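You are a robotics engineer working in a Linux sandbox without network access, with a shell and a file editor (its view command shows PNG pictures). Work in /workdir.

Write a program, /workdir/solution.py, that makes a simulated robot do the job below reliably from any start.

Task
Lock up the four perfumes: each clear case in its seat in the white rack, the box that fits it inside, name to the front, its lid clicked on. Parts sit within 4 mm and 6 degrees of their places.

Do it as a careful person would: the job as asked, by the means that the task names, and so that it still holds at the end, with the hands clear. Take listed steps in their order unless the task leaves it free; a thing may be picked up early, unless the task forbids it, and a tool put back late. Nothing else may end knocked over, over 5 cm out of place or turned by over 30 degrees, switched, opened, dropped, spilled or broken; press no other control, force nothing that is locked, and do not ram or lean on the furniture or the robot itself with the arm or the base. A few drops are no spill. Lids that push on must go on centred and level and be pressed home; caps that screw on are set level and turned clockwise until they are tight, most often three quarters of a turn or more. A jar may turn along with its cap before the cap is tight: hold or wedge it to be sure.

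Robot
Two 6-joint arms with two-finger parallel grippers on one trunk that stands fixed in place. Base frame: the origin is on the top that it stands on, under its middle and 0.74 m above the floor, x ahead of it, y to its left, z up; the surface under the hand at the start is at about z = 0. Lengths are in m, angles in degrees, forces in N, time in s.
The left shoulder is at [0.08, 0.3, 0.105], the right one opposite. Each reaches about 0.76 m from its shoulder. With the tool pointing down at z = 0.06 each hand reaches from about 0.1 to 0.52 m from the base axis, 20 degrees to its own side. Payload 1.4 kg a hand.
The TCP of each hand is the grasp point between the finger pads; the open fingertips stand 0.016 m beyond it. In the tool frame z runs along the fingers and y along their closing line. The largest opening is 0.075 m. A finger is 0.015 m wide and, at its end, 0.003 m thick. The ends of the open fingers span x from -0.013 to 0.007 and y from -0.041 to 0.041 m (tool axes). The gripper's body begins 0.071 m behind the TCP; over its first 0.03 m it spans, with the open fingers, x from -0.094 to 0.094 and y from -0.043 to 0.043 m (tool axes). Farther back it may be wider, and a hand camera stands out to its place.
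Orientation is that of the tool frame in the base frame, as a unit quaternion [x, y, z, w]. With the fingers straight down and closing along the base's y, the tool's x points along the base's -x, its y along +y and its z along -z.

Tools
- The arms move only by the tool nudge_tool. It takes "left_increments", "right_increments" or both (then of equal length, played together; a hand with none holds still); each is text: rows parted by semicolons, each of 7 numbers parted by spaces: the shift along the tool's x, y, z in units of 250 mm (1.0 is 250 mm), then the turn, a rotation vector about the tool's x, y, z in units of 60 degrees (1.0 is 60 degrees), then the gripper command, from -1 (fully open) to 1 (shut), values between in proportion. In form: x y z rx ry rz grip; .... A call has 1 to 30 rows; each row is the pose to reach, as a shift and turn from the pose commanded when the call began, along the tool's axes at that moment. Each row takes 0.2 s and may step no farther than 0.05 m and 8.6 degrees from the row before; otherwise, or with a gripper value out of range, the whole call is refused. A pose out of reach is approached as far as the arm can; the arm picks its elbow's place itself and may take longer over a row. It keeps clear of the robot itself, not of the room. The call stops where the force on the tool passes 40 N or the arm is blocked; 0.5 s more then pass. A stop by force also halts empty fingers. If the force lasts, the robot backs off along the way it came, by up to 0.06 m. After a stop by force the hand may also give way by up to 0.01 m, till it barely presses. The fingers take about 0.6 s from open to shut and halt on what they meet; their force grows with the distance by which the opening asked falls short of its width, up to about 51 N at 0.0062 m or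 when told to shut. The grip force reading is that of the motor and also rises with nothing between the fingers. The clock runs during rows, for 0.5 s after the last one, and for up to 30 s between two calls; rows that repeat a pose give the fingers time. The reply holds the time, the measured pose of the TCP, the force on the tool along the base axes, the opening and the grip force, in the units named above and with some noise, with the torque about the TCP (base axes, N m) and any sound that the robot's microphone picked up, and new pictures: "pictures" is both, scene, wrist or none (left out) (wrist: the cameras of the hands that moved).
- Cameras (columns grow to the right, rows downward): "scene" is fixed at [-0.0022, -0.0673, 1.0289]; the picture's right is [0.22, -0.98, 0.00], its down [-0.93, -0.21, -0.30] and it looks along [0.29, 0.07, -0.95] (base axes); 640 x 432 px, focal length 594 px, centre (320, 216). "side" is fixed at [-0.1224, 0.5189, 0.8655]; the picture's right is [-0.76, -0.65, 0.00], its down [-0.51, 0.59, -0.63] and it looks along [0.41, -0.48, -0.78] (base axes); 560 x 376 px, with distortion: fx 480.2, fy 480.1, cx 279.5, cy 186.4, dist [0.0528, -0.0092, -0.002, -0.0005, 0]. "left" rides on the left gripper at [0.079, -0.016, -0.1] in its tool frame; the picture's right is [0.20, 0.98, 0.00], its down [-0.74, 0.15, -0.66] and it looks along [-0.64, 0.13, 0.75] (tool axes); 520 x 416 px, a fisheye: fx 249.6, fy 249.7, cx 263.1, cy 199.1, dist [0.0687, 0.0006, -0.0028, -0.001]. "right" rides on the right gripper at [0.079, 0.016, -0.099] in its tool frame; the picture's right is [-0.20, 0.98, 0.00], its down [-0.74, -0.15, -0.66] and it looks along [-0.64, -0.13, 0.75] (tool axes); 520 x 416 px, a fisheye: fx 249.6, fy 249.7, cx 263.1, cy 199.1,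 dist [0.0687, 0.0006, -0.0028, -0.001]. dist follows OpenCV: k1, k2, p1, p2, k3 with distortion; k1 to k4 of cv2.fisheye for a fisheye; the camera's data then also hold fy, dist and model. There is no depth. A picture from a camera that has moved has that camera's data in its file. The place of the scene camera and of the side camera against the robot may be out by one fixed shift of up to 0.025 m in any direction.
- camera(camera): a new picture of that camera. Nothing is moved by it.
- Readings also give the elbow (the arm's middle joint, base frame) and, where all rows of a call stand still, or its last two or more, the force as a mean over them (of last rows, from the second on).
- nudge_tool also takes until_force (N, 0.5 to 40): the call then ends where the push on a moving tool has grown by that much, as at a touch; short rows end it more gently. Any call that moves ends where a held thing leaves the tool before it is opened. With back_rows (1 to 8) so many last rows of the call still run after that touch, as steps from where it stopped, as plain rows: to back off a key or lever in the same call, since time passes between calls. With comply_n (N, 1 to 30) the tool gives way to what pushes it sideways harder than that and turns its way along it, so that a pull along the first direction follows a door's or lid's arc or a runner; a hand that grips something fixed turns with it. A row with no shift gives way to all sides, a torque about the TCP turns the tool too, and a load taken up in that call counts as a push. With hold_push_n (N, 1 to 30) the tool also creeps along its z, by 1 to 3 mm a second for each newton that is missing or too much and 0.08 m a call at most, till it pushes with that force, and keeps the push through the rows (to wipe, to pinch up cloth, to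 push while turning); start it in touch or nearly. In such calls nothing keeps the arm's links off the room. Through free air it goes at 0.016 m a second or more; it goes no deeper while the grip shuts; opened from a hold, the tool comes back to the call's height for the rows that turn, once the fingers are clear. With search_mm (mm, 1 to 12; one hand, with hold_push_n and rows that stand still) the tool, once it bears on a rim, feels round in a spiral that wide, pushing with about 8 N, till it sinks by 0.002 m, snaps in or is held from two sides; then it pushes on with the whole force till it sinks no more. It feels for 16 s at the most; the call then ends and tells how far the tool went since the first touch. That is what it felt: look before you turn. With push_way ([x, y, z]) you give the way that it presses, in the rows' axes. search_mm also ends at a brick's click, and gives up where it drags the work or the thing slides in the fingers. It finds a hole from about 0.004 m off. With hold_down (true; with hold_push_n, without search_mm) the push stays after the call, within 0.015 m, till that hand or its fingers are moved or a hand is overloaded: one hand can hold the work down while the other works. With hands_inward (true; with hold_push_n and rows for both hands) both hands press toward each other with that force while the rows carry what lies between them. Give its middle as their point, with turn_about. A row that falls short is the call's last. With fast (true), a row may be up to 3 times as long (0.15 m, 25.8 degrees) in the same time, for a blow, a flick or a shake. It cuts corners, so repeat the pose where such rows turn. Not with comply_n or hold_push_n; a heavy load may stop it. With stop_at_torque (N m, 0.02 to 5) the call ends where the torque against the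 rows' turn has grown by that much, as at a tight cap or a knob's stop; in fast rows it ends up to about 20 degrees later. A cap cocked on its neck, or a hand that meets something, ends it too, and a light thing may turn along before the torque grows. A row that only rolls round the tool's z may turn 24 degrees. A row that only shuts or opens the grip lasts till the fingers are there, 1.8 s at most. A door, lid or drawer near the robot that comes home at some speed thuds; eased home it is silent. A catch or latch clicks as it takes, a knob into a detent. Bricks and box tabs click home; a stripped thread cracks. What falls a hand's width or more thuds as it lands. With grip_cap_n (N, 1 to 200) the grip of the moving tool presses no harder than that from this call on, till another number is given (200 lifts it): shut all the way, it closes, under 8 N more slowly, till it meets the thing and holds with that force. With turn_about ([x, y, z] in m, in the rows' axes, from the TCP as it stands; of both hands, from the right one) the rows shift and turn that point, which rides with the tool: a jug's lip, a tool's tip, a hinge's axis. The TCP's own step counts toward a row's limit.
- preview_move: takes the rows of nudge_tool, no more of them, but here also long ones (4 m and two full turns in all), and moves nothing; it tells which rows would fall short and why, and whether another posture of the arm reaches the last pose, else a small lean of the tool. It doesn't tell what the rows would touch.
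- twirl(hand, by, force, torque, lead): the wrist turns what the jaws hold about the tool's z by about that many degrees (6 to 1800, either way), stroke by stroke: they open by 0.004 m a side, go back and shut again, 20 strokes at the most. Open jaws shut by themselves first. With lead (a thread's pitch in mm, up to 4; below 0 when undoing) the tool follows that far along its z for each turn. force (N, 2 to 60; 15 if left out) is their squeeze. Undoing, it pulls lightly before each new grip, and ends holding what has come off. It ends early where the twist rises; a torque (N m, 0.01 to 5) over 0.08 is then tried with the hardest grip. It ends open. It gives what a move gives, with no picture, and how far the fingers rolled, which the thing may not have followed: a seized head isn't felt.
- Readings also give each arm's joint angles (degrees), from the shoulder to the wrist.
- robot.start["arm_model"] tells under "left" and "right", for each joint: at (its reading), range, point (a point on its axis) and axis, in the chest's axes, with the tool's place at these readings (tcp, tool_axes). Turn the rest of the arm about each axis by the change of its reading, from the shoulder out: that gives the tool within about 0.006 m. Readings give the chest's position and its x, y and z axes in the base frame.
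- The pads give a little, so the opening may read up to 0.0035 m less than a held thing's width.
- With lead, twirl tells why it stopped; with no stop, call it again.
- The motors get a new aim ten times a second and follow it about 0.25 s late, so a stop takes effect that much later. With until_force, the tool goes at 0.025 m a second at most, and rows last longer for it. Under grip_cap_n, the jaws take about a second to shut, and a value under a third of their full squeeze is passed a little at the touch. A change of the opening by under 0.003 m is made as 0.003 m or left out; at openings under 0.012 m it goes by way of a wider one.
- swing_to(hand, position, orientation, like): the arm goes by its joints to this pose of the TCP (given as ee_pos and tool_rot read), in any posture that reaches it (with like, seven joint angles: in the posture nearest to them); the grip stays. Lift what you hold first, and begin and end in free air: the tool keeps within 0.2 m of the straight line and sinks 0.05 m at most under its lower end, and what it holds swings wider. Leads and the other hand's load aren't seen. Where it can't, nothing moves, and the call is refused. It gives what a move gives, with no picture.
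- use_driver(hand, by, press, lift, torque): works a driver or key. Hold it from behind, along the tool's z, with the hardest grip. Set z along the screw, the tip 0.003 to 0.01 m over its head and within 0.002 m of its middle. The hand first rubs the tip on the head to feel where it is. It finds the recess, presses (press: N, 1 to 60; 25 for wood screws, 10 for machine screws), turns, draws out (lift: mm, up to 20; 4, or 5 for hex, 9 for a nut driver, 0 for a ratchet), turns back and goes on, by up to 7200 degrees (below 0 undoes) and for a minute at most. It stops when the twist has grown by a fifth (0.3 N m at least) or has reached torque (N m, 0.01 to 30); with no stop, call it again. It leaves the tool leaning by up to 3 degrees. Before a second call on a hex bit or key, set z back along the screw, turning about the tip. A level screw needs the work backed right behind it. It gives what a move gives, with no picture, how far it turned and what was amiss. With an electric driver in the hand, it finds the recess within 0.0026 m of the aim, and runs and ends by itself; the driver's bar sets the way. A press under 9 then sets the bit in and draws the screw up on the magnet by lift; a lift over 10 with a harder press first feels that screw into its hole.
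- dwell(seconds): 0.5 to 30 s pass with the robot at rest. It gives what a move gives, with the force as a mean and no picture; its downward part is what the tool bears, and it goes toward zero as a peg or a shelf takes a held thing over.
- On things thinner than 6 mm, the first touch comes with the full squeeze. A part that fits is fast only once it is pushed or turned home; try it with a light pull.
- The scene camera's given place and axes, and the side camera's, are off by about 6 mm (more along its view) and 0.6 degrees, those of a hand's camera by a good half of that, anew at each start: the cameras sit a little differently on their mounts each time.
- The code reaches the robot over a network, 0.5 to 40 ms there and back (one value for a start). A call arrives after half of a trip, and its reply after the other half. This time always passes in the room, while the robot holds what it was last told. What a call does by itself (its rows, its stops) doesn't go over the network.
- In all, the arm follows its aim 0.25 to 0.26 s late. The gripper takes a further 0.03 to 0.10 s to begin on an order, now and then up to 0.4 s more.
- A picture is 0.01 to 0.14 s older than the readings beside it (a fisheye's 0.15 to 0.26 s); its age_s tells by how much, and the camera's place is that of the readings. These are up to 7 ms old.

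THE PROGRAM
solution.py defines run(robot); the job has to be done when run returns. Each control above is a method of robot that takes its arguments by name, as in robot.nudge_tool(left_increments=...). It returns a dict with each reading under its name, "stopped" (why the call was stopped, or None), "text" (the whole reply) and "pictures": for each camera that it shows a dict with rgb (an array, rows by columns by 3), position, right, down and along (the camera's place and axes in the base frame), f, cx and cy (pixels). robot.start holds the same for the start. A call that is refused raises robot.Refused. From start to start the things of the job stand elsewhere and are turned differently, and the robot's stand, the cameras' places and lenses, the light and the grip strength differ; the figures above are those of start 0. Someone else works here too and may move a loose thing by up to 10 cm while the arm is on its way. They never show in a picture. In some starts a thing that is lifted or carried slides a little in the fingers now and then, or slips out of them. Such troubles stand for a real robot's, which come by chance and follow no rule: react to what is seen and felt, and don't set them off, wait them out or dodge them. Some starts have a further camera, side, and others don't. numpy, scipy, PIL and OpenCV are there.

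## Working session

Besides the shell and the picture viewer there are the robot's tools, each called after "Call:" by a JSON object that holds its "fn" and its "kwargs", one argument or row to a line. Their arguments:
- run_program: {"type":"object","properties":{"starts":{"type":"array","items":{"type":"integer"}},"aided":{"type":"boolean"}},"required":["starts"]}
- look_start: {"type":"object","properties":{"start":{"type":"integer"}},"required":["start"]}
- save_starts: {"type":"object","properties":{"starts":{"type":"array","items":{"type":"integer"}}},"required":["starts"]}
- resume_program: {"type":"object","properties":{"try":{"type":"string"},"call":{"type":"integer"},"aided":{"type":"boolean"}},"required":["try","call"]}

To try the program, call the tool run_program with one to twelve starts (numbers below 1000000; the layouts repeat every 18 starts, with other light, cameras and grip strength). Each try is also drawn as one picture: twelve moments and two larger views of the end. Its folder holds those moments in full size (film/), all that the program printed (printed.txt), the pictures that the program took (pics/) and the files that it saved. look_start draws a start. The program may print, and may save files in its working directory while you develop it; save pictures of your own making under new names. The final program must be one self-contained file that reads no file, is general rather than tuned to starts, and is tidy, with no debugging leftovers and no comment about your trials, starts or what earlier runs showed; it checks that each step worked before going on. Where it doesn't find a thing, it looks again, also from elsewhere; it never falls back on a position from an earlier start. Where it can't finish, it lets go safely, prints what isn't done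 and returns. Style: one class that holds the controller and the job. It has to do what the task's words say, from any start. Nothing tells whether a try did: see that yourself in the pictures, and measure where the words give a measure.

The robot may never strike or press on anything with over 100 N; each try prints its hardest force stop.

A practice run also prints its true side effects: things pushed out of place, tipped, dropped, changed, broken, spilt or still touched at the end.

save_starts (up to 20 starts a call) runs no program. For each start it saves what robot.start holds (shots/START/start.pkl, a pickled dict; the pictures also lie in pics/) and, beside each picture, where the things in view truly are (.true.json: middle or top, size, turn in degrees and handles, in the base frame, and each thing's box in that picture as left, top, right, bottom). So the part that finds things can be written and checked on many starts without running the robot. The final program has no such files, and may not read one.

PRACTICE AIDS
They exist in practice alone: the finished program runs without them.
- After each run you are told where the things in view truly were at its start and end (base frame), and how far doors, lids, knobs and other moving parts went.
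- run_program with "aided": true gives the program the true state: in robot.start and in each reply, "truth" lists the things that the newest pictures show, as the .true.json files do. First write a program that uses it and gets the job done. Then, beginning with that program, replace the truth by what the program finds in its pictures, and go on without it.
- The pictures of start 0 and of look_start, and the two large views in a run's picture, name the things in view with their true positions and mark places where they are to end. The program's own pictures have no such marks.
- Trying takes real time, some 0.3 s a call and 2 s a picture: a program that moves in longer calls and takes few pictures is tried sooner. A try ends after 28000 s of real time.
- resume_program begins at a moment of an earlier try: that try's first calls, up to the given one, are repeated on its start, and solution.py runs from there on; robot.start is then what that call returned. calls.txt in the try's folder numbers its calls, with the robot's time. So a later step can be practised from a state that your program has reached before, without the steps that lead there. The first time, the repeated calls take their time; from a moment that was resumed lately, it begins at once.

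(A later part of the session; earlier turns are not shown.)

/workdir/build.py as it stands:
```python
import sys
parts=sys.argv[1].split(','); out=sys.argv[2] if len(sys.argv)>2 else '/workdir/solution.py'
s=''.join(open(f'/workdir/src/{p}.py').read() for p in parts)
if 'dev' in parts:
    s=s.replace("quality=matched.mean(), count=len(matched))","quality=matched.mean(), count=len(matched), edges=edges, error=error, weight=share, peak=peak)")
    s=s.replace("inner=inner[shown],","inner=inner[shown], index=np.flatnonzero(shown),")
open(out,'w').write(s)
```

Call:
{"fn": "run_program", "kwargs": {
  "starts": [300,301,302,303,304,305,306,307,308,309,310,311]
}}

```text
start 300: the program ran to its end; ended at 923 s after 395 calls; force stops 0; side effects: none; picture: runs/028_start300/film.png
truly, at the start (base frame, m): perfume rack middle [0.326, -0.051, 0.011], turned -84.0 degrees; tall security case middle [0.246, 0.331, 0.054], turned -110.0 degrees; perfume box middle [0.388, -0.27, 0.059], turned -101.0 degrees; slim security case middle [0.383, 0.195, 0.046], turned 150.0 degrees; perfume box middle [0.162, -0.39, 0.051], turned -76.0 degrees; broad security case middle [0.425, 0.344, 0.038], turned -106.0 degrees; perfume box middle [0.312, -0.316, 0.043], turned -84.0 degrees; squat security case middle [0.197, 0.217, 0.03], turned -76.0 degrees; perfume box middle [0.381, -0.383, 0.035], turned 109.0 degrees; tall case lid middle [0.19, -0.107, 0.015], turned -59.0 degrees; slim case lid middle [0.206, -0.012, 0.015], turned -103.0 degrees; broad case lid middle [0.193, -0.266, 0.015], turned -166.0 degrees; squat case lid middle [0.193, 0.105, 0.015], turned -85.0 degrees; buff tester bottle middle [0.38, 0.44, 0.037], turned -99.0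 degrees; bottle pump middle [0.28, 0.453, 0.052], turned -90.0 degrees; swab pot middle [0.445, 0.48, 0.039], turned 90.0 degrees
truly, at the end (base frame, m): perfume rack middle [0.326, -0.051, 0.011], turned -84.0 degrees; tall security case middle [0.311, 0.091, 0.062], turned 95.0 degrees; perfume box middle [0.31, 0.091, 0.071], turned -85.0 degrees; slim security case middle [0.319, 0.014, 0.054], turned 95.0 degrees; perfume box middle [0.318, 0.013, 0.063], turned -86.0 degrees; broad security case middle [0.328, -0.074, 0.046], turned 96.0 degrees; perfume box middle [0.327, -0.075, 0.055], turned -84.0 degrees; squat security case middle [0.337, -0.175, 0.038], turned -85.0 degrees; perfume box middle [0.336, -0.177, 0.047], turned -85.0 degrees; tall case lid middle [0.311, 0.091, 0.124], turned -86.0 degrees; slim case lid middle [0.319, 0.014, 0.108], turned -86.0 degrees; broad case lid middle [0.328, -0.074, 0.092], turned 96.0 degrees; squat case lid middle [0.337, -0.175, 0.076], turned -84.0 degrees; bottle pump middle [0.28, 0.453, 0.052], turned -90.0 degrees; bottle pump middle [0.28, 0.517, 0.052], turned -90.0 degrees; pump holder middle [0.28, 0.485, 0.028], turned -90.0 degrees
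tall box: it has slid in the fingers

start 301: the program ran to its end; ended at 911 s after 395 calls; force stops 0; side effects: none; picture: runs/028_start301/film.png
truly, at the start (base frame, m): perfume rack middle [0.378, -0.048, 0.011], turned -92.0 degrees; tall security case middle [0.346, 0.288, 0.054], turned -102.0 degrees; perfume box middle [0.44, -0.286, 0.059], turned -121.0 degrees; slim security case middle [0.478, 0.215, 0.046], turned -129.0 degrees; perfume box middle [0.228, -0.359, 0.051], turned -107.0 degrees; broad security case middle [0.458, 0.333, 0.038], turned -73.0 degrees; perfume box middle [0.366, -0.319, 0.043], turned -80.0 degrees; squat security case middle [0.359, 0.191, 0.03], turned -95.0 degrees; perfume box middle [0.536, -0.34, 0.035], turned -97.0 degrees; tall case lid middle [0.285, -0.075, 0.015], turned -84.0 degrees; slim case lid middle [0.274, 0.058, 0.015], turned -95.0 degrees; broad case lid middle [0.265, -0.209, 0.015], turned -98.0 degrees; squat case lid middle [0.194, 0.066, 0.015], turned 90.0 degrees; buff tester bottle middle [0.43, 0.44, 0.037], turned -99.0 degrees; bottle pump middle [0.33, 0.453, 0.052], turned -90.0 degrees; pump holder middle [0.33, 0.485, 0.028], turned -90.0 degrees
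truly, at the end (base frame, m): perfume rack middle [0.378, -0.048, 0.011], turned -92.0 degrees; tall security case middle [0.384, 0.095, 0.062], turned -92.0 degrees; perfume box middle [0.383, 0.096, 0.071], turned -92.0 degrees; slim security case middle [0.381, 0.018, 0.054], turned 88.0 degrees; perfume box middle [0.38, 0.019, 0.063], turned -92.0 degrees; broad security case middle [0.377, -0.072, 0.046], turned 88.0 degrees; perfume box middle [0.376, -0.073, 0.055], turned -92.0 degrees; squat security case middle [0.373, -0.173, 0.038], turned 88.0 degrees; perfume box middle [0.372, -0.173, 0.047], turned -92.0 degrees; tall case lid middle [0.384, 0.095, 0.124], turned -93.0 degrees; slim case lid middle [0.381, 0.018, 0.108], turned -93.0 degrees; broad case lid middle [0.377, -0.072, 0.092], turned -93.0 degrees; squat case lid middle [0.373, -0.173, 0.076], turned 88.0 degrees; bottle pump middle [0.33, 0.453, 0.052], turned -90.0 degrees; bottle pump middle [0.33, 0.517, 0.052], turned -90.0 degrees; pump holder middle [0.33, 0.485, 0.028], turned -90.0 degrees
squat box: it has slid in the fingers
squat box: it has slid in the fingers
slim lid: it has slid in the fingers

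start 302: the program ran to its end; ended at 804 s after 348 calls; force stops 0; side effects: none; picture: runs/028_start302/film.png
truly, at the start (base frame, m): perfume rack middle [0.379, -0.002, 0.011], turned -81.0 degrees; tall security case middle [0.212, 0.29, 0.054], turned -49.0 degrees; perfume box middle [0.379, -0.243, 0.059], turned -100.0 degrees; slim security case middle [0.387, 0.253, 0.046], turned -117.0 degrees; perfume box middle [0.255, -0.328, 0.051], turned 131.0 degrees; broad security case middle [0.358, 0.354, 0.038], turned -30.0 degrees; perfume box middle [0.261, -0.239, 0.043], turned -88.0 degrees; squat security case middle [0.307, 0.247, 0.03], turned -102.0 degrees; perfume box middle [0.463, -0.307, 0.035], turned -126.0 degrees; tall case lid middle [0.213, -0.093, 0.015], turned -95.0 degrees; slim case lid middle [0.262, 0.026, 0.015], turned -71.0 degrees; broad case lid middle [0.127, -0.07, 0.015], turned -71.0 degrees; squat case lid middle [0.185, 0.179, 0.015], turned -65.0 degrees; buff tester bottle middle [0.38, 0.49, 0.037], turned -99.0 degrees; bottle pump middle [0.28, 0.503, 0.052], turned -90.0 degrees; swab pot middle [0.445, 0.53, 0.039], turned 90.0 degrees
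truly, at the end (base frame, m): perfume rack middle [0.379, -0.002, 0.011], turned -81.0 degrees; tall security case middle [0.356, 0.14, 0.062], turned -81.0 degrees; perfume box middle [0.354, 0.141, 0.071], turned -81.0 degrees; slim security case middle [0.368, 0.063, 0.054], turned 99.0 degrees; perfume box middle [0.369, 0.064, 0.063], turned -81.0 degrees; broad security case middle [0.382, -0.026, 0.046], turned -81.0 degrees; perfume box middle [0.382, -0.027, 0.055], turned -81.0 degrees; squat security case middle [0.398, -0.125, 0.038], turned 99.0 degrees; perfume box middle [0.397, -0.126, 0.047], turned -81.0 degrees; tall case lid middle [0.356, 0.14, 0.124], turned -82.0 degrees; slim case lid middle [0.368, 0.063, 0.108], turned -82.0 degrees; broad case lid middle [0.382, -0.026, 0.092], turned -81.0 degrees; squat case lid middle [0.398, -0.125, 0.076], turned -81.0 degrees; bottle pump middle [0.28, 0.503, 0.052], turned -90.0 degrees; bottle pump middle [0.28, 0.567, 0.052], turned -90.0 degrees; pump holder middle [0.28, 0.535, 0.028], turned -90.0 degrees
tall lid: it has slid in the fingers

start 303: the program ran to its end; ended at 894 s after 380 calls; force stops 0; side effects: none; picture: runs/028_start303/film.png
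truly, at the start (base frame, m): perfume rack middle [0.401, 0.054, 0.011], turned -100.0 degrees; tall security case middle [0.348, 0.396, 0.054], turned -82.0 degrees; perfume box middle [0.435, -0.234, 0.059], turned -113.0 degrees; slim security case middle [0.436, 0.286, 0.046], turned -150.0 degrees; perfume box middle [0.259, -0.326, 0.051], turned 137.0 degrees; broad security case middle [0.449, 0.382, 0.038], turned 117.0 degrees; perfume box middle [0.3, -0.184, 0.043], turned -91.0 degrees; squat security case middle [0.335, 0.3, 0.03], turned -95.0 degrees; perfume box middle [0.556, -0.315, 0.035], turned 15.0 degrees; tall case lid middle [0.286, 0.013, 0.015], turned 178.0 degrees; slim case lid middle [0.273, 0.108, 0.015], turned -88.0 degrees; broad case lid middle [0.202, -0.054, 0.015], turned -71.0 degrees; squat case lid middle [0.216, 0.204, 0.015], turned -103.0 degrees; buff tester bottle middle [0.43, 0.54, 0.037], turned -99.0 degrees; bottle pump middle [0.33, 0.553, 0.052], turned -90.0 degrees; swab pot middle [0.495, 0.58, 0.039], turned 90.0 degrees
truly, at the end (base frame, m): perfume rack middle [0.401, 0.054, 0.011], turned -100.0 degrees; tall security case middle [0.424, 0.194, 0.062], turned -100.0 degrees; perfume box middle [0.423, 0.193, 0.071], turned -100.0 degrees; slim security case middle [0.411, 0.118, 0.054], turned 81.0 degrees; perfume box middle [0.411, 0.119, 0.063], turned -98.0 degrees; broad security case middle [0.397, 0.03, 0.046], turned 80.0 degrees; perfume box middle [0.397, 0.029, 0.055], turned -100.0 degrees; squat security case middle [0.379, -0.07, 0.038], turned 80.0 degrees; perfume box middle [0.378, -0.07, 0.047], turned -100.0 degrees; tall case lid middle [0.424, 0.194, 0.124], turned -98.0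 degrees; slim case lid middle [0.411, 0.118, 0.108], turned -98.0 degrees; broad case lid middle [0.397, 0.03, 0.092], turned -100.0 degrees; squat case lid middle [0.379, -0.07, 0.076], turned -100.0 degrees; bottle pump middle [0.33, 0.553, 0.052], turned -90.0 degrees; pump holder middle [0.33, 0.585, 0.028], turned -90.0 degrees; buff tester bottle middle [0.43, 0.54, 0.037], turned -99.0 degrees

start 304: the program ran to its end; ended at 878 s after 383 calls; force stops 0; side effects: none; picture: runs/028_start304/film.png
truly, at the start (base frame, m): perfume rack middle [0.411, -0.091, 0.011], turned -90.0 degrees; tall security case middle [0.344, 0.251, 0.054], turned -115.0 degrees; perfume box middle [0.475, -0.335, 0.059], turned 83.0 degrees; slim security case middle [0.449, 0.15, 0.046], turned -110.0 degrees; perfume box middle [0.209, -0.421, 0.051], turned -114.0 degrees; broad security case middle [0.418, 0.262, 0.038], turned -94.0 degrees; perfume box middle [0.334, -0.329, 0.043], turned -67.0 degrees; squat security case middle [0.352, 0.149, 0.03], turned -92.0 degrees; perfume box middle [0.554, -0.357, 0.035], turned -114.0 degrees; tall case lid middle [0.256, -0.145, 0.015], turned -148.0 degrees; slim case lid middle [0.295, -0.038, 0.015], turned -90.0 degrees; broad case lid middle [0.264, -0.286, 0.015], turned -92.0 degrees; squat case lid middle [0.185, -0.042, 0.015], turned -78.0 degrees; buff tester bottle middle [0.43, 0.39, 0.037], turned -99.0 degrees; bottle pump middle [0.33, 0.403, 0.052], turned -90.0 degrees; pump holder middle [0.33, 0.435, 0.028], turned -90.0 degrees
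truly, at the end (base frame, m): perfume rack middle [0.411, -0.091, 0.011], turned -90.0 degrees; tall security case middle [0.41, 0.052, 0.062], turned -90.0 degrees; perfume box middle [0.41, 0.051, 0.071], turned -90.0 degrees; slim security case middle [0.411, -0.026, 0.054], turned -90.0 degrees; perfume box middle [0.41, -0.026, 0.063], turned -90.0 degrees; broad security case middle [0.411, -0.114, 0.046], turned -90.0 degrees; perfume box middle [0.41, -0.115, 0.055], turned -90.0 degrees; squat security case middle [0.411, -0.215, 0.038], turned -90.0 degrees; perfume box middle [0.409, -0.216, 0.047], turned -90.0 degrees; tall case lid middle [0.41, 0.052, 0.124], turned -89.0 degrees; slim case lid middle [0.411, -0.026, 0.108], turned -90.0 degrees; broad case lid middle [0.411, -0.114, 0.092], turned -89.0 degrees; squat case lid middle [0.411, -0.215, 0.076], turned -90.0 degrees; bottle pump middle [0.33, 0.403, 0.052], turned -90.0 degrees; bottle pump middle [0.33, 0.467, 0.052], turned -90.0 degrees; pump holder middle [0.33, 0.435, 0.028], turned -90.0 degrees
broad box: it slipped out of the fingers

start 305: the program ran to its end; ended at 918 s after 394 calls; force stops 0; side effects: none; picture: runs/028_start305/film.png
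truly, at the start (base frame, m): perfume rack middle [0.419, -0.048, 0.011], turned -94.0 degrees; tall security case middle [0.262, 0.27, 0.054], turned -77.0 degrees; perfume box middle [0.415, -0.286, 0.059], turned 157.0 degrees; slim security case middle [0.454, 0.189, 0.046], turned 129.0 degrees; perfume box middle [0.252, -0.287, 0.051], turned 160.0 degrees; broad security case middle [0.573, 0.275, 0.038], turned -73.0 degrees; perfume box middle [0.322, -0.278, 0.043], turned -81.0 degrees; squat security case middle [0.333, 0.208, 0.03], turned -89.0 degrees; perfume box middle [0.443, -0.383, 0.035], turned -72.0 degrees; tall case lid middle [0.282, -0.15, 0.015], turned -166.0 degrees; slim case lid middle [0.263, -0.038, 0.015], turned -72.0 degrees; broad case lid middle [0.183, -0.16, 0.015], turned -94.0 degrees; squat case lid middle [0.211, 0.109, 0.015], turned -63.0 degrees; buff tester bottle middle [0.43, 0.44, 0.037], turned -99.0 degrees; bottle pump middle [0.33, 0.453, 0.052], turned -90.0 degrees; pump holder middle [0.33, 0.485, 0.028], turned -90.0 degrees
truly, at the end (base frame, m): perfume rack middle [0.419, -0.048, 0.011], turned -94.0 degrees; tall security case middle [0.429, 0.095, 0.062], turned -94.0 degrees; perfume box middle [0.427, 0.097, 0.071], turned -94.0 degrees; slim security case middle [0.423, 0.019, 0.054], turned 86.0 degrees; perfume box middle [0.423, 0.02, 0.063], turned -94.0 degrees; broad security case middle [0.417, -0.071, 0.046], turned -95.0 degrees; perfume box middle [0.416, -0.072, 0.055], turned -94.0 degrees; squat security case middle [0.409, -0.172, 0.038], turned -94.0 degrees; perfume box middle [0.407, -0.173, 0.047], turned -94.0 degrees; tall case lid middle [0.429, 0.095, 0.124], turned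 -95.0 degrees; slim case lid middle [0.423, 0.019, 0.108], turned -95.0 degrees; broad case lid middle [0.417, -0.071, 0.092], turned -95.0 degrees; squat case lid middle [0.409, -0.172, 0.076], turned -94.0 degrees; bottle pump middle [0.33, 0.453, 0.052], turned -90.0 degrees; bottle pump middle [0.33, 0.517, 0.052], turned -90.0 degrees; pump holder middle [0.33, 0.485, 0.028], turned -90.0 degrees
tall box: it has slid in the fingers
slim box: it has slid in the fingers

start 306: the program ran to its end; ended at 890 s after 382 calls; force stops 0; side effects: none; picture: runs/028_start306/film.png
truly, at the start (base frame, m): perfume rack middle [0.378, 0.047, 0.011], turned -101.0 degrees; tall security case middle [0.288, 0.419, 0.054], turned 110.0 degrees; perfume box middle [0.446, -0.171, 0.059], turned -89.0 degrees; slim security case middle [0.433, 0.321, 0.046], turned -64.0 degrees; perfume box middle [0.235, -0.284, 0.051], turned -92.0 degrees; broad security case middle [0.387, 0.428, 0.038], turned 127.0 degrees; perfume box middle [0.299, -0.204, 0.043], turned -117.0 degrees; squat security case middle [0.301, 0.297, 0.03], turned -81.0 degrees; perfume box middle [0.485, -0.266, 0.035], turned -111.0 degrees; tall case lid middle [0.257, -0.033, 0.015], turned -81.0 degrees; slim case lid middle [0.206, 0.164, 0.015], turned -86.0 degrees; broad case lid middle [0.125, -0.11, 0.015], turned -76.0 degrees; squat case lid middle [0.103, 0.087, 0.015], turned -78.0 degrees; buff tester bottle middle [0.38, 0.54, 0.037], turned -99.0 degrees; perfume rack leaflet middle [0.579, 0.06, 0.133], turned -90.0 degrees; bottle pump middle [0.28, 0.553, 0.052], turned -90.0 degrees
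truly, at the end (base frame, m): perfume rack middle [0.378, 0.047, 0.011], turned -101.0 degrees; tall security case middle [0.404, 0.188, 0.062], turned 80.0 degrees; perfume box middle [0.402, 0.187, 0.071], turned -100.0 degrees; slim security case middle [0.39, 0.111, 0.054], turned -100.0 degrees; perfume box middle [0.388, 0.111, 0.063], turned -100.0 degrees; broad security case middle [0.374, 0.023, 0.046], turned 79.0 degrees; perfume box middle [0.373, 0.022, 0.055], turned -101.0 degrees; squat security case middle [0.355, -0.076, 0.038], turned 79.0 degrees; perfume box middle [0.354, -0.077, 0.047], turned -101.0 degrees; tall case lid middle [0.404, 0.188, 0.124], turned -99.0 degrees; slim case lid middle [0.39, 0.111, 0.108], turned -99.0 degrees; broad case lid middle [0.374, 0.023, 0.092], turned -101.0 degrees; squat case lid middle [0.355, -0.076, 0.076], turned -100.0 degrees; bottle pump middle [0.28, 0.553, 0.052], turned -90.0 degrees; buff tester bottle middle [0.38, 0.54, 0.037], turned -99.0 degrees; pump holder middle [0.28, 0.585, 0.028], turned -90.0 degrees
broad case: the tall box has been moved

start 307: the program ran to its end; ended at 869 s after 375 calls; force stops 0; side effects: none; picture: runs/028_start307/film.png
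truly, at the start (base frame, m): perfume rack middle [0.422, -0.052, 0.011], turned -89.0 degrees; tall security case middle [0.24, 0.304, 0.054], turned -62.0 degrees; perfume box middle [0.416, -0.301, 0.059], turned -104.0 degrees; slim security case middle [0.424, 0.177, 0.046], turned 25.0 degrees; perfume box middle [0.373, -0.405, 0.051], turned -174.0 degrees; broad security case middle [0.339, 0.285, 0.038], turned -172.0 degrees; perfume box middle [0.349, -0.294, 0.043], turned -109.0 degrees; squat security case middle [0.344, 0.203, 0.03], turned -90.0 degrees; perfume box middle [0.489, -0.411, 0.035], turned -125.0 degrees; tall case lid middle [0.29, -0.114, 0.015], turned -116.0 degrees; slim case lid middle [0.256, 0.009, 0.015], turned -130.0 degrees; broad case lid middle [0.166, -0.142, 0.015], turned 43.0 degrees; squat case lid middle [0.145, 0.069, 0.015], turned 66.0 degrees; buff tester bottle middle [0.43, 0.44, 0.037], turned -99.0 degrees; bottle pump middle [0.33, 0.453, 0.052], turned -90.0 degrees; pump holder middle [0.33, 0.485, 0.028], turned -90.0 degrees
truly, at the end (base frame, m): perfume rack middle [0.422, -0.052, 0.011], turned -89.0 degrees; tall security case middle [0.417, 0.091, 0.062], turned -89.0 degrees; perfume box middle [0.416, 0.089, 0.071], turned -89.0 degrees; slim security case middle [0.42, 0.014, 0.054], turned -88.0 degrees; perfume box middle [0.418, 0.014, 0.063], turned -89.0 degrees; broad security case middle [0.422, -0.075, 0.046], turned -89.0 degrees; perfume box middle [0.422, -0.076, 0.055], turned -90.0 degrees; squat security case middle [0.425, -0.176, 0.038], turned 91.0 degrees; perfume box middle [0.424, -0.177, 0.047], turned -89.0 degrees; tall case lid middle [0.417, 0.091, 0.124],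 turned -89.0 degrees; slim case lid middle [0.42, 0.014, 0.108], turned -87.0 degrees; broad case lid middle [0.422, -0.075, 0.092], turned -89.0 degrees; squat case lid middle [0.425, -0.176, 0.076], turned 91.0 degrees; bottle pump middle [0.33, 0.453, 0.052], turned -90.0 degrees; bottle pump middle [0.33, 0.517, 0.052], turned -90.0 degrees; pump holder middle [0.33, 0.485, 0.028], turned -90.0 degrees
broad case: it has slid in the fingers

start 308: the program ran to its end; ended at 823 s after 353 calls; force stops 0; side effects: none; picture: runs/028_start308/film.png
truly, at the start (base frame, m): perfume rack middle [0.412, -0.052, 0.011], turned -89.0 degrees; tall security case middle [0.339, 0.332, 0.054], turned -86.0 degrees; perfume box middle [0.489, -0.3, 0.059], turned 157.0 degrees; slim security case middle [0.429, 0.212, 0.046], turned 107.0 degrees; perfume box middle [0.283, -0.367, 0.051], turned -62.0 degrees; broad security case middle [0.478, 0.301, 0.038], turned -98.0 degrees; perfume box middle [0.361, -0.295, 0.043], turned 75.0 degrees; squat security case middle [0.354, 0.2, 0.03], turned -95.0 degrees; perfume box middle [0.363, -0.434, 0.035], turned -124.0 degrees; tall case lid middle [0.229, -0.102, 0.015], turned -95.0 degrees; slim case lid middle [0.271, 0.066, 0.015], turned -123.0 degrees; broad case lid middle [0.303, -0.197, 0.015], turned -122.0 degrees; squat case lid middle [0.246, 0.177, 0.015], turned 62.0 degrees; buff tester bottle middle [0.43, 0.44, 0.037], turned -99.0 degrees; bottle pump middle [0.33, 0.453, 0.052], turned -90.0 degrees; pump holder middle [0.33, 0.485, 0.028], turned -90.0 degrees
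truly, at the end (base frame, m): perfume rack middle [0.412, -0.052, 0.011], turned -89.0 degrees; tall security case middle [0.41, 0.09, 0.062], turned -90.0 degrees; perfume box middle [0.409, 0.091, 0.071], turned -90.0 degrees; slim security case middle [0.412, 0.013, 0.054], turned 92.0 degrees; perfume box middle [0.413, 0.014, 0.063], turned -88.0 degrees; broad security case middle [0.413, -0.076, 0.046], turned 92.0 degrees; perfume box middle [0.412, -0.077, 0.055], turned -88.0 degrees; squat security case middle [0.413, -0.176, 0.038], turned -89.0 degrees; perfume box middle [0.414, -0.177, 0.047], turned -90.0 degrees; tall case lid middle [0.41, 0.09, 0.124], turned -91.0 degrees; slim case lid middle [0.412, 0.013, 0.108], turned -87.0 degrees; broad case lid middle [0.413, -0.076, 0.092], turned -89.0 degrees; squat case lid middle [0.413, -0.176, 0.076], turned 91.0 degrees; bottle pump middle [0.33, 0.453, 0.052], turned -90.0 degrees; bottle pump middle [0.33, 0.517, 0.052], turned -90.0 degrees; pump holder middle [0.33, 0.485, 0.028], turned -90.0 degrees
squat box: it is not where it should be
squat box: it has slid in the fingers

start 309: the program ran to its end; ended at 1273 s after 537 calls; force stops 0; side effects: none; picture: runs/028_start309/film.png
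truly, at the start (base frame, m): perfume rack middle [0.41, 0.005, 0.011], turned -81.0 degrees; tall security case middle [0.22, 0.275, 0.054], turned -69.0 degrees; perfume box middle [0.534, -0.23, 0.059], turned -81.0 degrees; slim security case middle [0.476, 0.251, 0.046], turned -59.0 degrees; perfume box middle [0.375, -0.31, 0.051], turned -69.0 degrees; broad security case middle [0.456, 0.343, 0.038], turned -55.0 degrees; perfume box middle [0.342, -0.229, 0.043], turned -66.0 degrees; squat security case middle [0.361, 0.253, 0.03], turned -83.0 degrees; perfume box middle [0.477, -0.232, 0.035], turned -83.0 degrees; tall case lid middle [0.285, -0.107, 0.015], turned -91.0 degrees; slim case lid middle [0.281, -0.001, 0.015], turned -124.0 degrees; broad case lid middle [0.145, -0.019, 0.015], turned -56.0 degrees; squat case lid middle [0.206, 0.165, 0.015], turned -76.0 degrees; buff tester bottle middle [0.43, 0.49, 0.037], turned -99.0 degrees; bottle pump middle [0.33, 0.503, 0.052], turned -90.0 degrees; pump holder middle [0.33, 0.535, 0.028], turned -90.0 degrees
truly, at the end (base frame, m): perfume rack middle [0.41, 0.005, 0.011], turned -81.0 degrees; tall security case middle [0.388, 0.146, 0.062], turned -82.0 degrees; perfume box middle [0.386, 0.146, 0.071], turned -83.0 degrees; slim security case middle [0.399, 0.071, 0.054], turned -82.0 degrees; perfume box middle [0.399, 0.072, 0.063], turned -82.0 degrees; broad security case middle [0.413, -0.018, 0.046], turned -81.0 degrees; perfume box middle [0.412, -0.018, 0.055], turned -81.0 degrees; squat security case middle [0.429, -0.117, 0.038], turned 99.0 degrees; perfume box middle [0.429, -0.119, 0.047], turned -81.0 degrees; tall case lid middle [0.388, 0.146, 0.124], turned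 -83.0 degrees; slim case lid middle [0.399, 0.071, 0.108], turned -82.0 degrees; broad case lid middle [0.413, -0.018, 0.092], turned -81.0 degrees; squat case lid middle [0.429, -0.117, 0.076], turned -81.0 degrees; bottle pump middle [0.33, 0.503, 0.052], turned -90.0 degrees; bottle pump middle [0.33, 0.567, 0.052], turned -90.0 degrees; pump holder middle [0.33, 0.535, 0.028], turned -90.0 degrees
squat case: it slipped out of the fingers
squat case: the tall lid has been moved
squat case: the tall lid has been moved
slim case: it has slid in the fingers
broad box: stopped in row 6 (right hand): the held thing left the tool; the commanded pose is now the measured one
broad box: it slipped out of the fingers
broad box: it has slid in the fingers

start 310: the program ran to its end; ended at 914 s after 393 calls; force stops 0; side effects: none; picture: runs/028_start310/film.png
truly, at the start (base frame, m): perfume rack middle [0.393, -0.001, 0.011], turned -92.0 degrees; tall security case middle [0.268, 0.252, 0.054], turned 96.0 degrees; perfume box middle [0.485, -0.225, 0.059], turned -79.0 degrees; slim security case middle [0.441, 0.237, 0.046], turned -93.0 degrees; perfume box middle [0.273, -0.347, 0.051], turned 4.0 degrees; broad security case middle [0.427, 0.368, 0.038], turned -88.0 degrees; perfume box middle [0.315, -0.263, 0.043], turned -68.0 degrees; squat security case middle [0.363, 0.255, 0.03], turned -106.0 degrees; perfume box middle [0.525, -0.346, 0.035], turned -66.0 degrees; tall case lid middle [0.279, -0.033, 0.015], turned -87.0 degrees; slim case lid middle [0.286, 0.056, 0.015], turned -100.0 degrees; broad case lid middle [0.175, -0.006, 0.015], turned -60.0 degrees; squat case lid middle [0.25, 0.159, 0.015], turned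 -73.0 degrees; buff tester bottle middle [0.43, 0.49, 0.037], turned -99.0 degrees; bottle pump middle [0.33, 0.503, 0.052], turned -90.0 degrees; pump holder middle [0.33, 0.535, 0.028], turned -90.0 degrees
truly, at the end (base frame, m): perfume rack middle [0.393, -0.001, 0.011], turned -92.0 degrees; tall security case middle [0.396, 0.142, 0.062], turned 89.0 degrees; perfume box middle [0.394, 0.142, 0.071], turned -91.0 degrees; slim security case middle [0.395, 0.064, 0.054], turned -91.0 degrees; perfume box middle [0.393, 0.065, 0.063], turned -91.0 degrees; broad security case middle [0.392, -0.023, 0.046], turned 89.0 degrees; perfume box middle [0.393, -0.025, 0.055], turned -91.0 degrees; squat security case middle [0.39, -0.126, 0.038], turned 88.0 degrees; perfume box middle [0.389, -0.127, 0.047], turned -92.0 degrees; tall case lid middle [0.396, 0.142, 0.124], turned -90.0 degrees; slim case lid middle [0.395, 0.064, 0.108], turned -91.0 degrees; broad case lid middle [0.392, -0.023, 0.092], turned -90.0 degrees; squat case lid middle [0.39, -0.126, 0.076], turned -91.0 degrees; bottle pump middle [0.33, 0.503, 0.052], turned -90.0 degrees; bottle pump middle [0.33, 0.567, 0.052], turned -90.0 degrees; pump holder middle [0.33, 0.535, 0.028], turned -90.0 degrees

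start 311: the program ran to its end; ended at 782 s after 341 calls; force stops 0; side effects: none; picture: runs/028_start311/film.png
truly, at the start (base frame, m): perfume rack middle [0.375, 0.032, 0.011], turned -87.0 degrees; tall security case middle [0.265, 0.336, 0.054], turned -90.0 degrees; perfume box middle [0.424, -0.184, 0.059], turned -93.0 degrees; slim security case middle [0.5, 0.324, 0.046], turned -101.0 degrees; perfume box middle [0.245, -0.203, 0.051], turned -94.0 degrees; broad security case middle [0.308, 0.438, 0.038], turned -99.0 degrees; perfume box middle [0.337, -0.225, 0.043], turned -44.0 degrees; squat security case middle [0.363, 0.278, 0.03], turned -98.0 degrees; perfume box middle [0.577, -0.221, 0.035], turned 21.0 degrees; tall case lid middle [0.268, 0.008, 0.015], turned -89.0 degrees; slim case lid middle [0.228, 0.081, 0.015], turned 12.0 degrees; broad case lid middle [0.23, -0.078, 0.015], turned -115.0 degrees; squat case lid middle [0.201, 0.206, 0.015], turned -89.0 degrees; buff tester bottle middle [0.43, 0.54, 0.037], turned -99.0 degrees; bottle pump middle [0.33, 0.553, 0.052], turned -90.0 degrees; perfume rack leaflet middle [0.61, 0.061, 0.133], turned -93.0 degrees
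truly, at the end (base frame, m): perfume rack middle [0.375, 0.032, 0.011], turned -87.0 degrees; tall security case middle [0.368, 0.175, 0.062], turned -88.0 degrees; perfume box middle [0.366, 0.175, 0.071], turned -88.0 degrees; slim security case middle [0.373, 0.097, 0.054], turned -88.0 degrees; perfume box middle [0.373, 0.096, 0.063], turned -86.0 degrees; broad security case middle [0.375, 0.008, 0.046], turned 92.0 degrees; perfume box middle [0.375, 0.007, 0.055], turned -87.0 degrees; squat security case middle [0.38, -0.091, 0.038], turned -87.0 degrees; perfume box middle [0.379, -0.092, 0.047], turned -87.0 degrees; tall case lid middle [0.368, 0.175, 0.124], turned -88.0 degrees; slim case lid middle [0.373, 0.097, 0.108], turned -88.0 degrees; broad case lid middle [0.375, 0.008, 0.092], turned -88.0 degrees; squat case lid middle [0.38, -0.091, 0.076], turned -87.0 degrees; bottle pump middle [0.33, 0.553, 0.052], turned -90.0 degrees; pump holder middle [0.33, 0.585, 0.028], turned -90.0 degrees; bottle pump middle [0.33, 0.617, 0.052], turned -90.0 degrees
```

View /workdir/runs/028_start309/film.png

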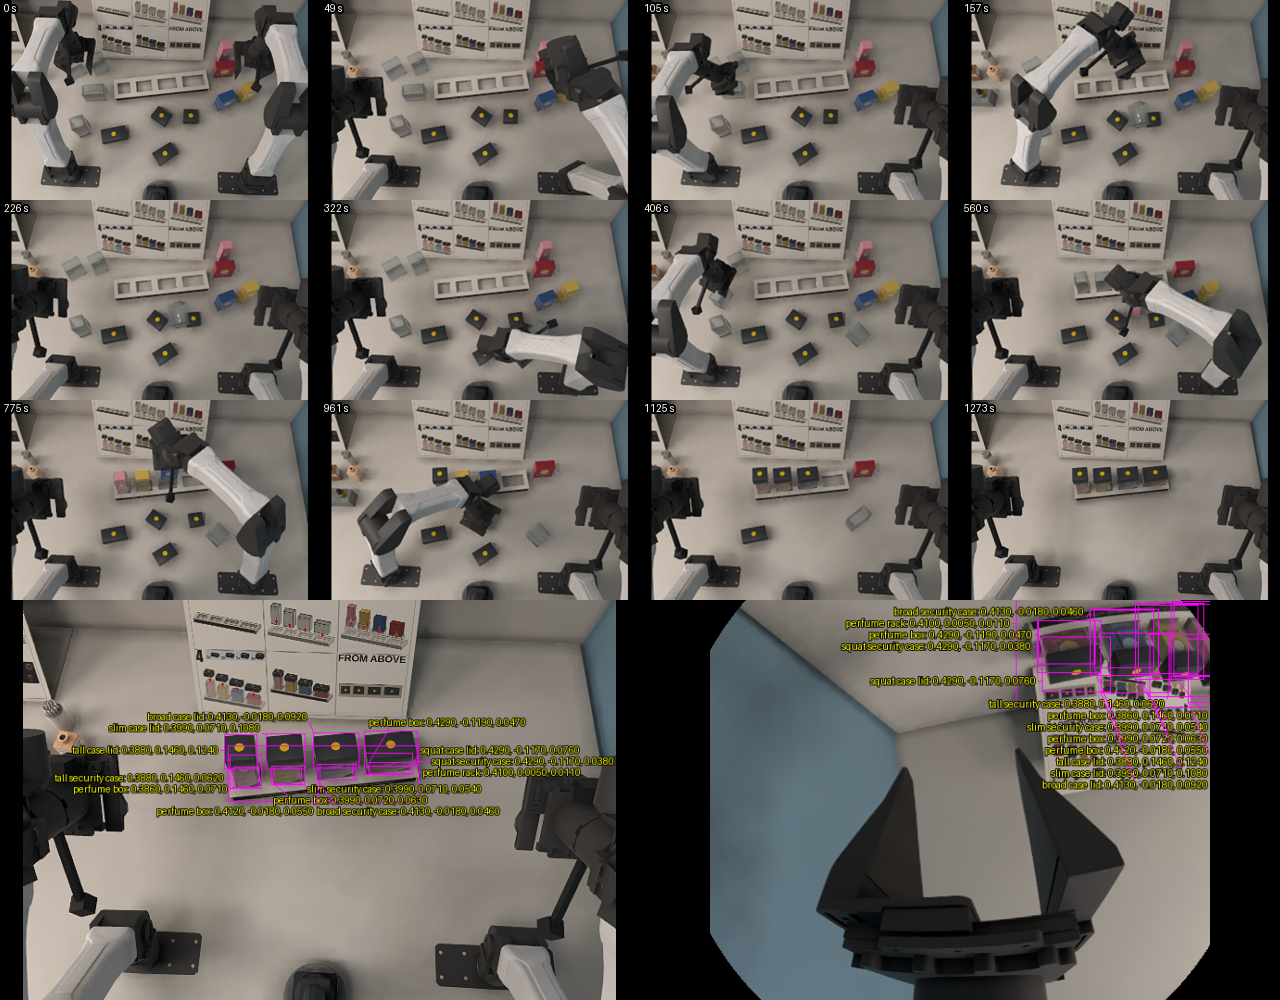

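```bash
cd /workdir; ls runs/028_start309; tail -5 runs/028_start309/calls.txt | cut -c1-200
```

```text
calls.txt
film
film.png
pics
printed.txt
solution.py
533 1262.4 s nudge_tool
534 1263.7 s nudge_tool
535 1265.8 s nudge_tool
536 1267.5 s nudge_tool
537 1273.4 s nudge_tool
```

```bash
cd /workdir; python3 build.py rec,p0,p1,p2,p2b,p3,p4,p5,dev,dev2
```

```text
(no output)
```

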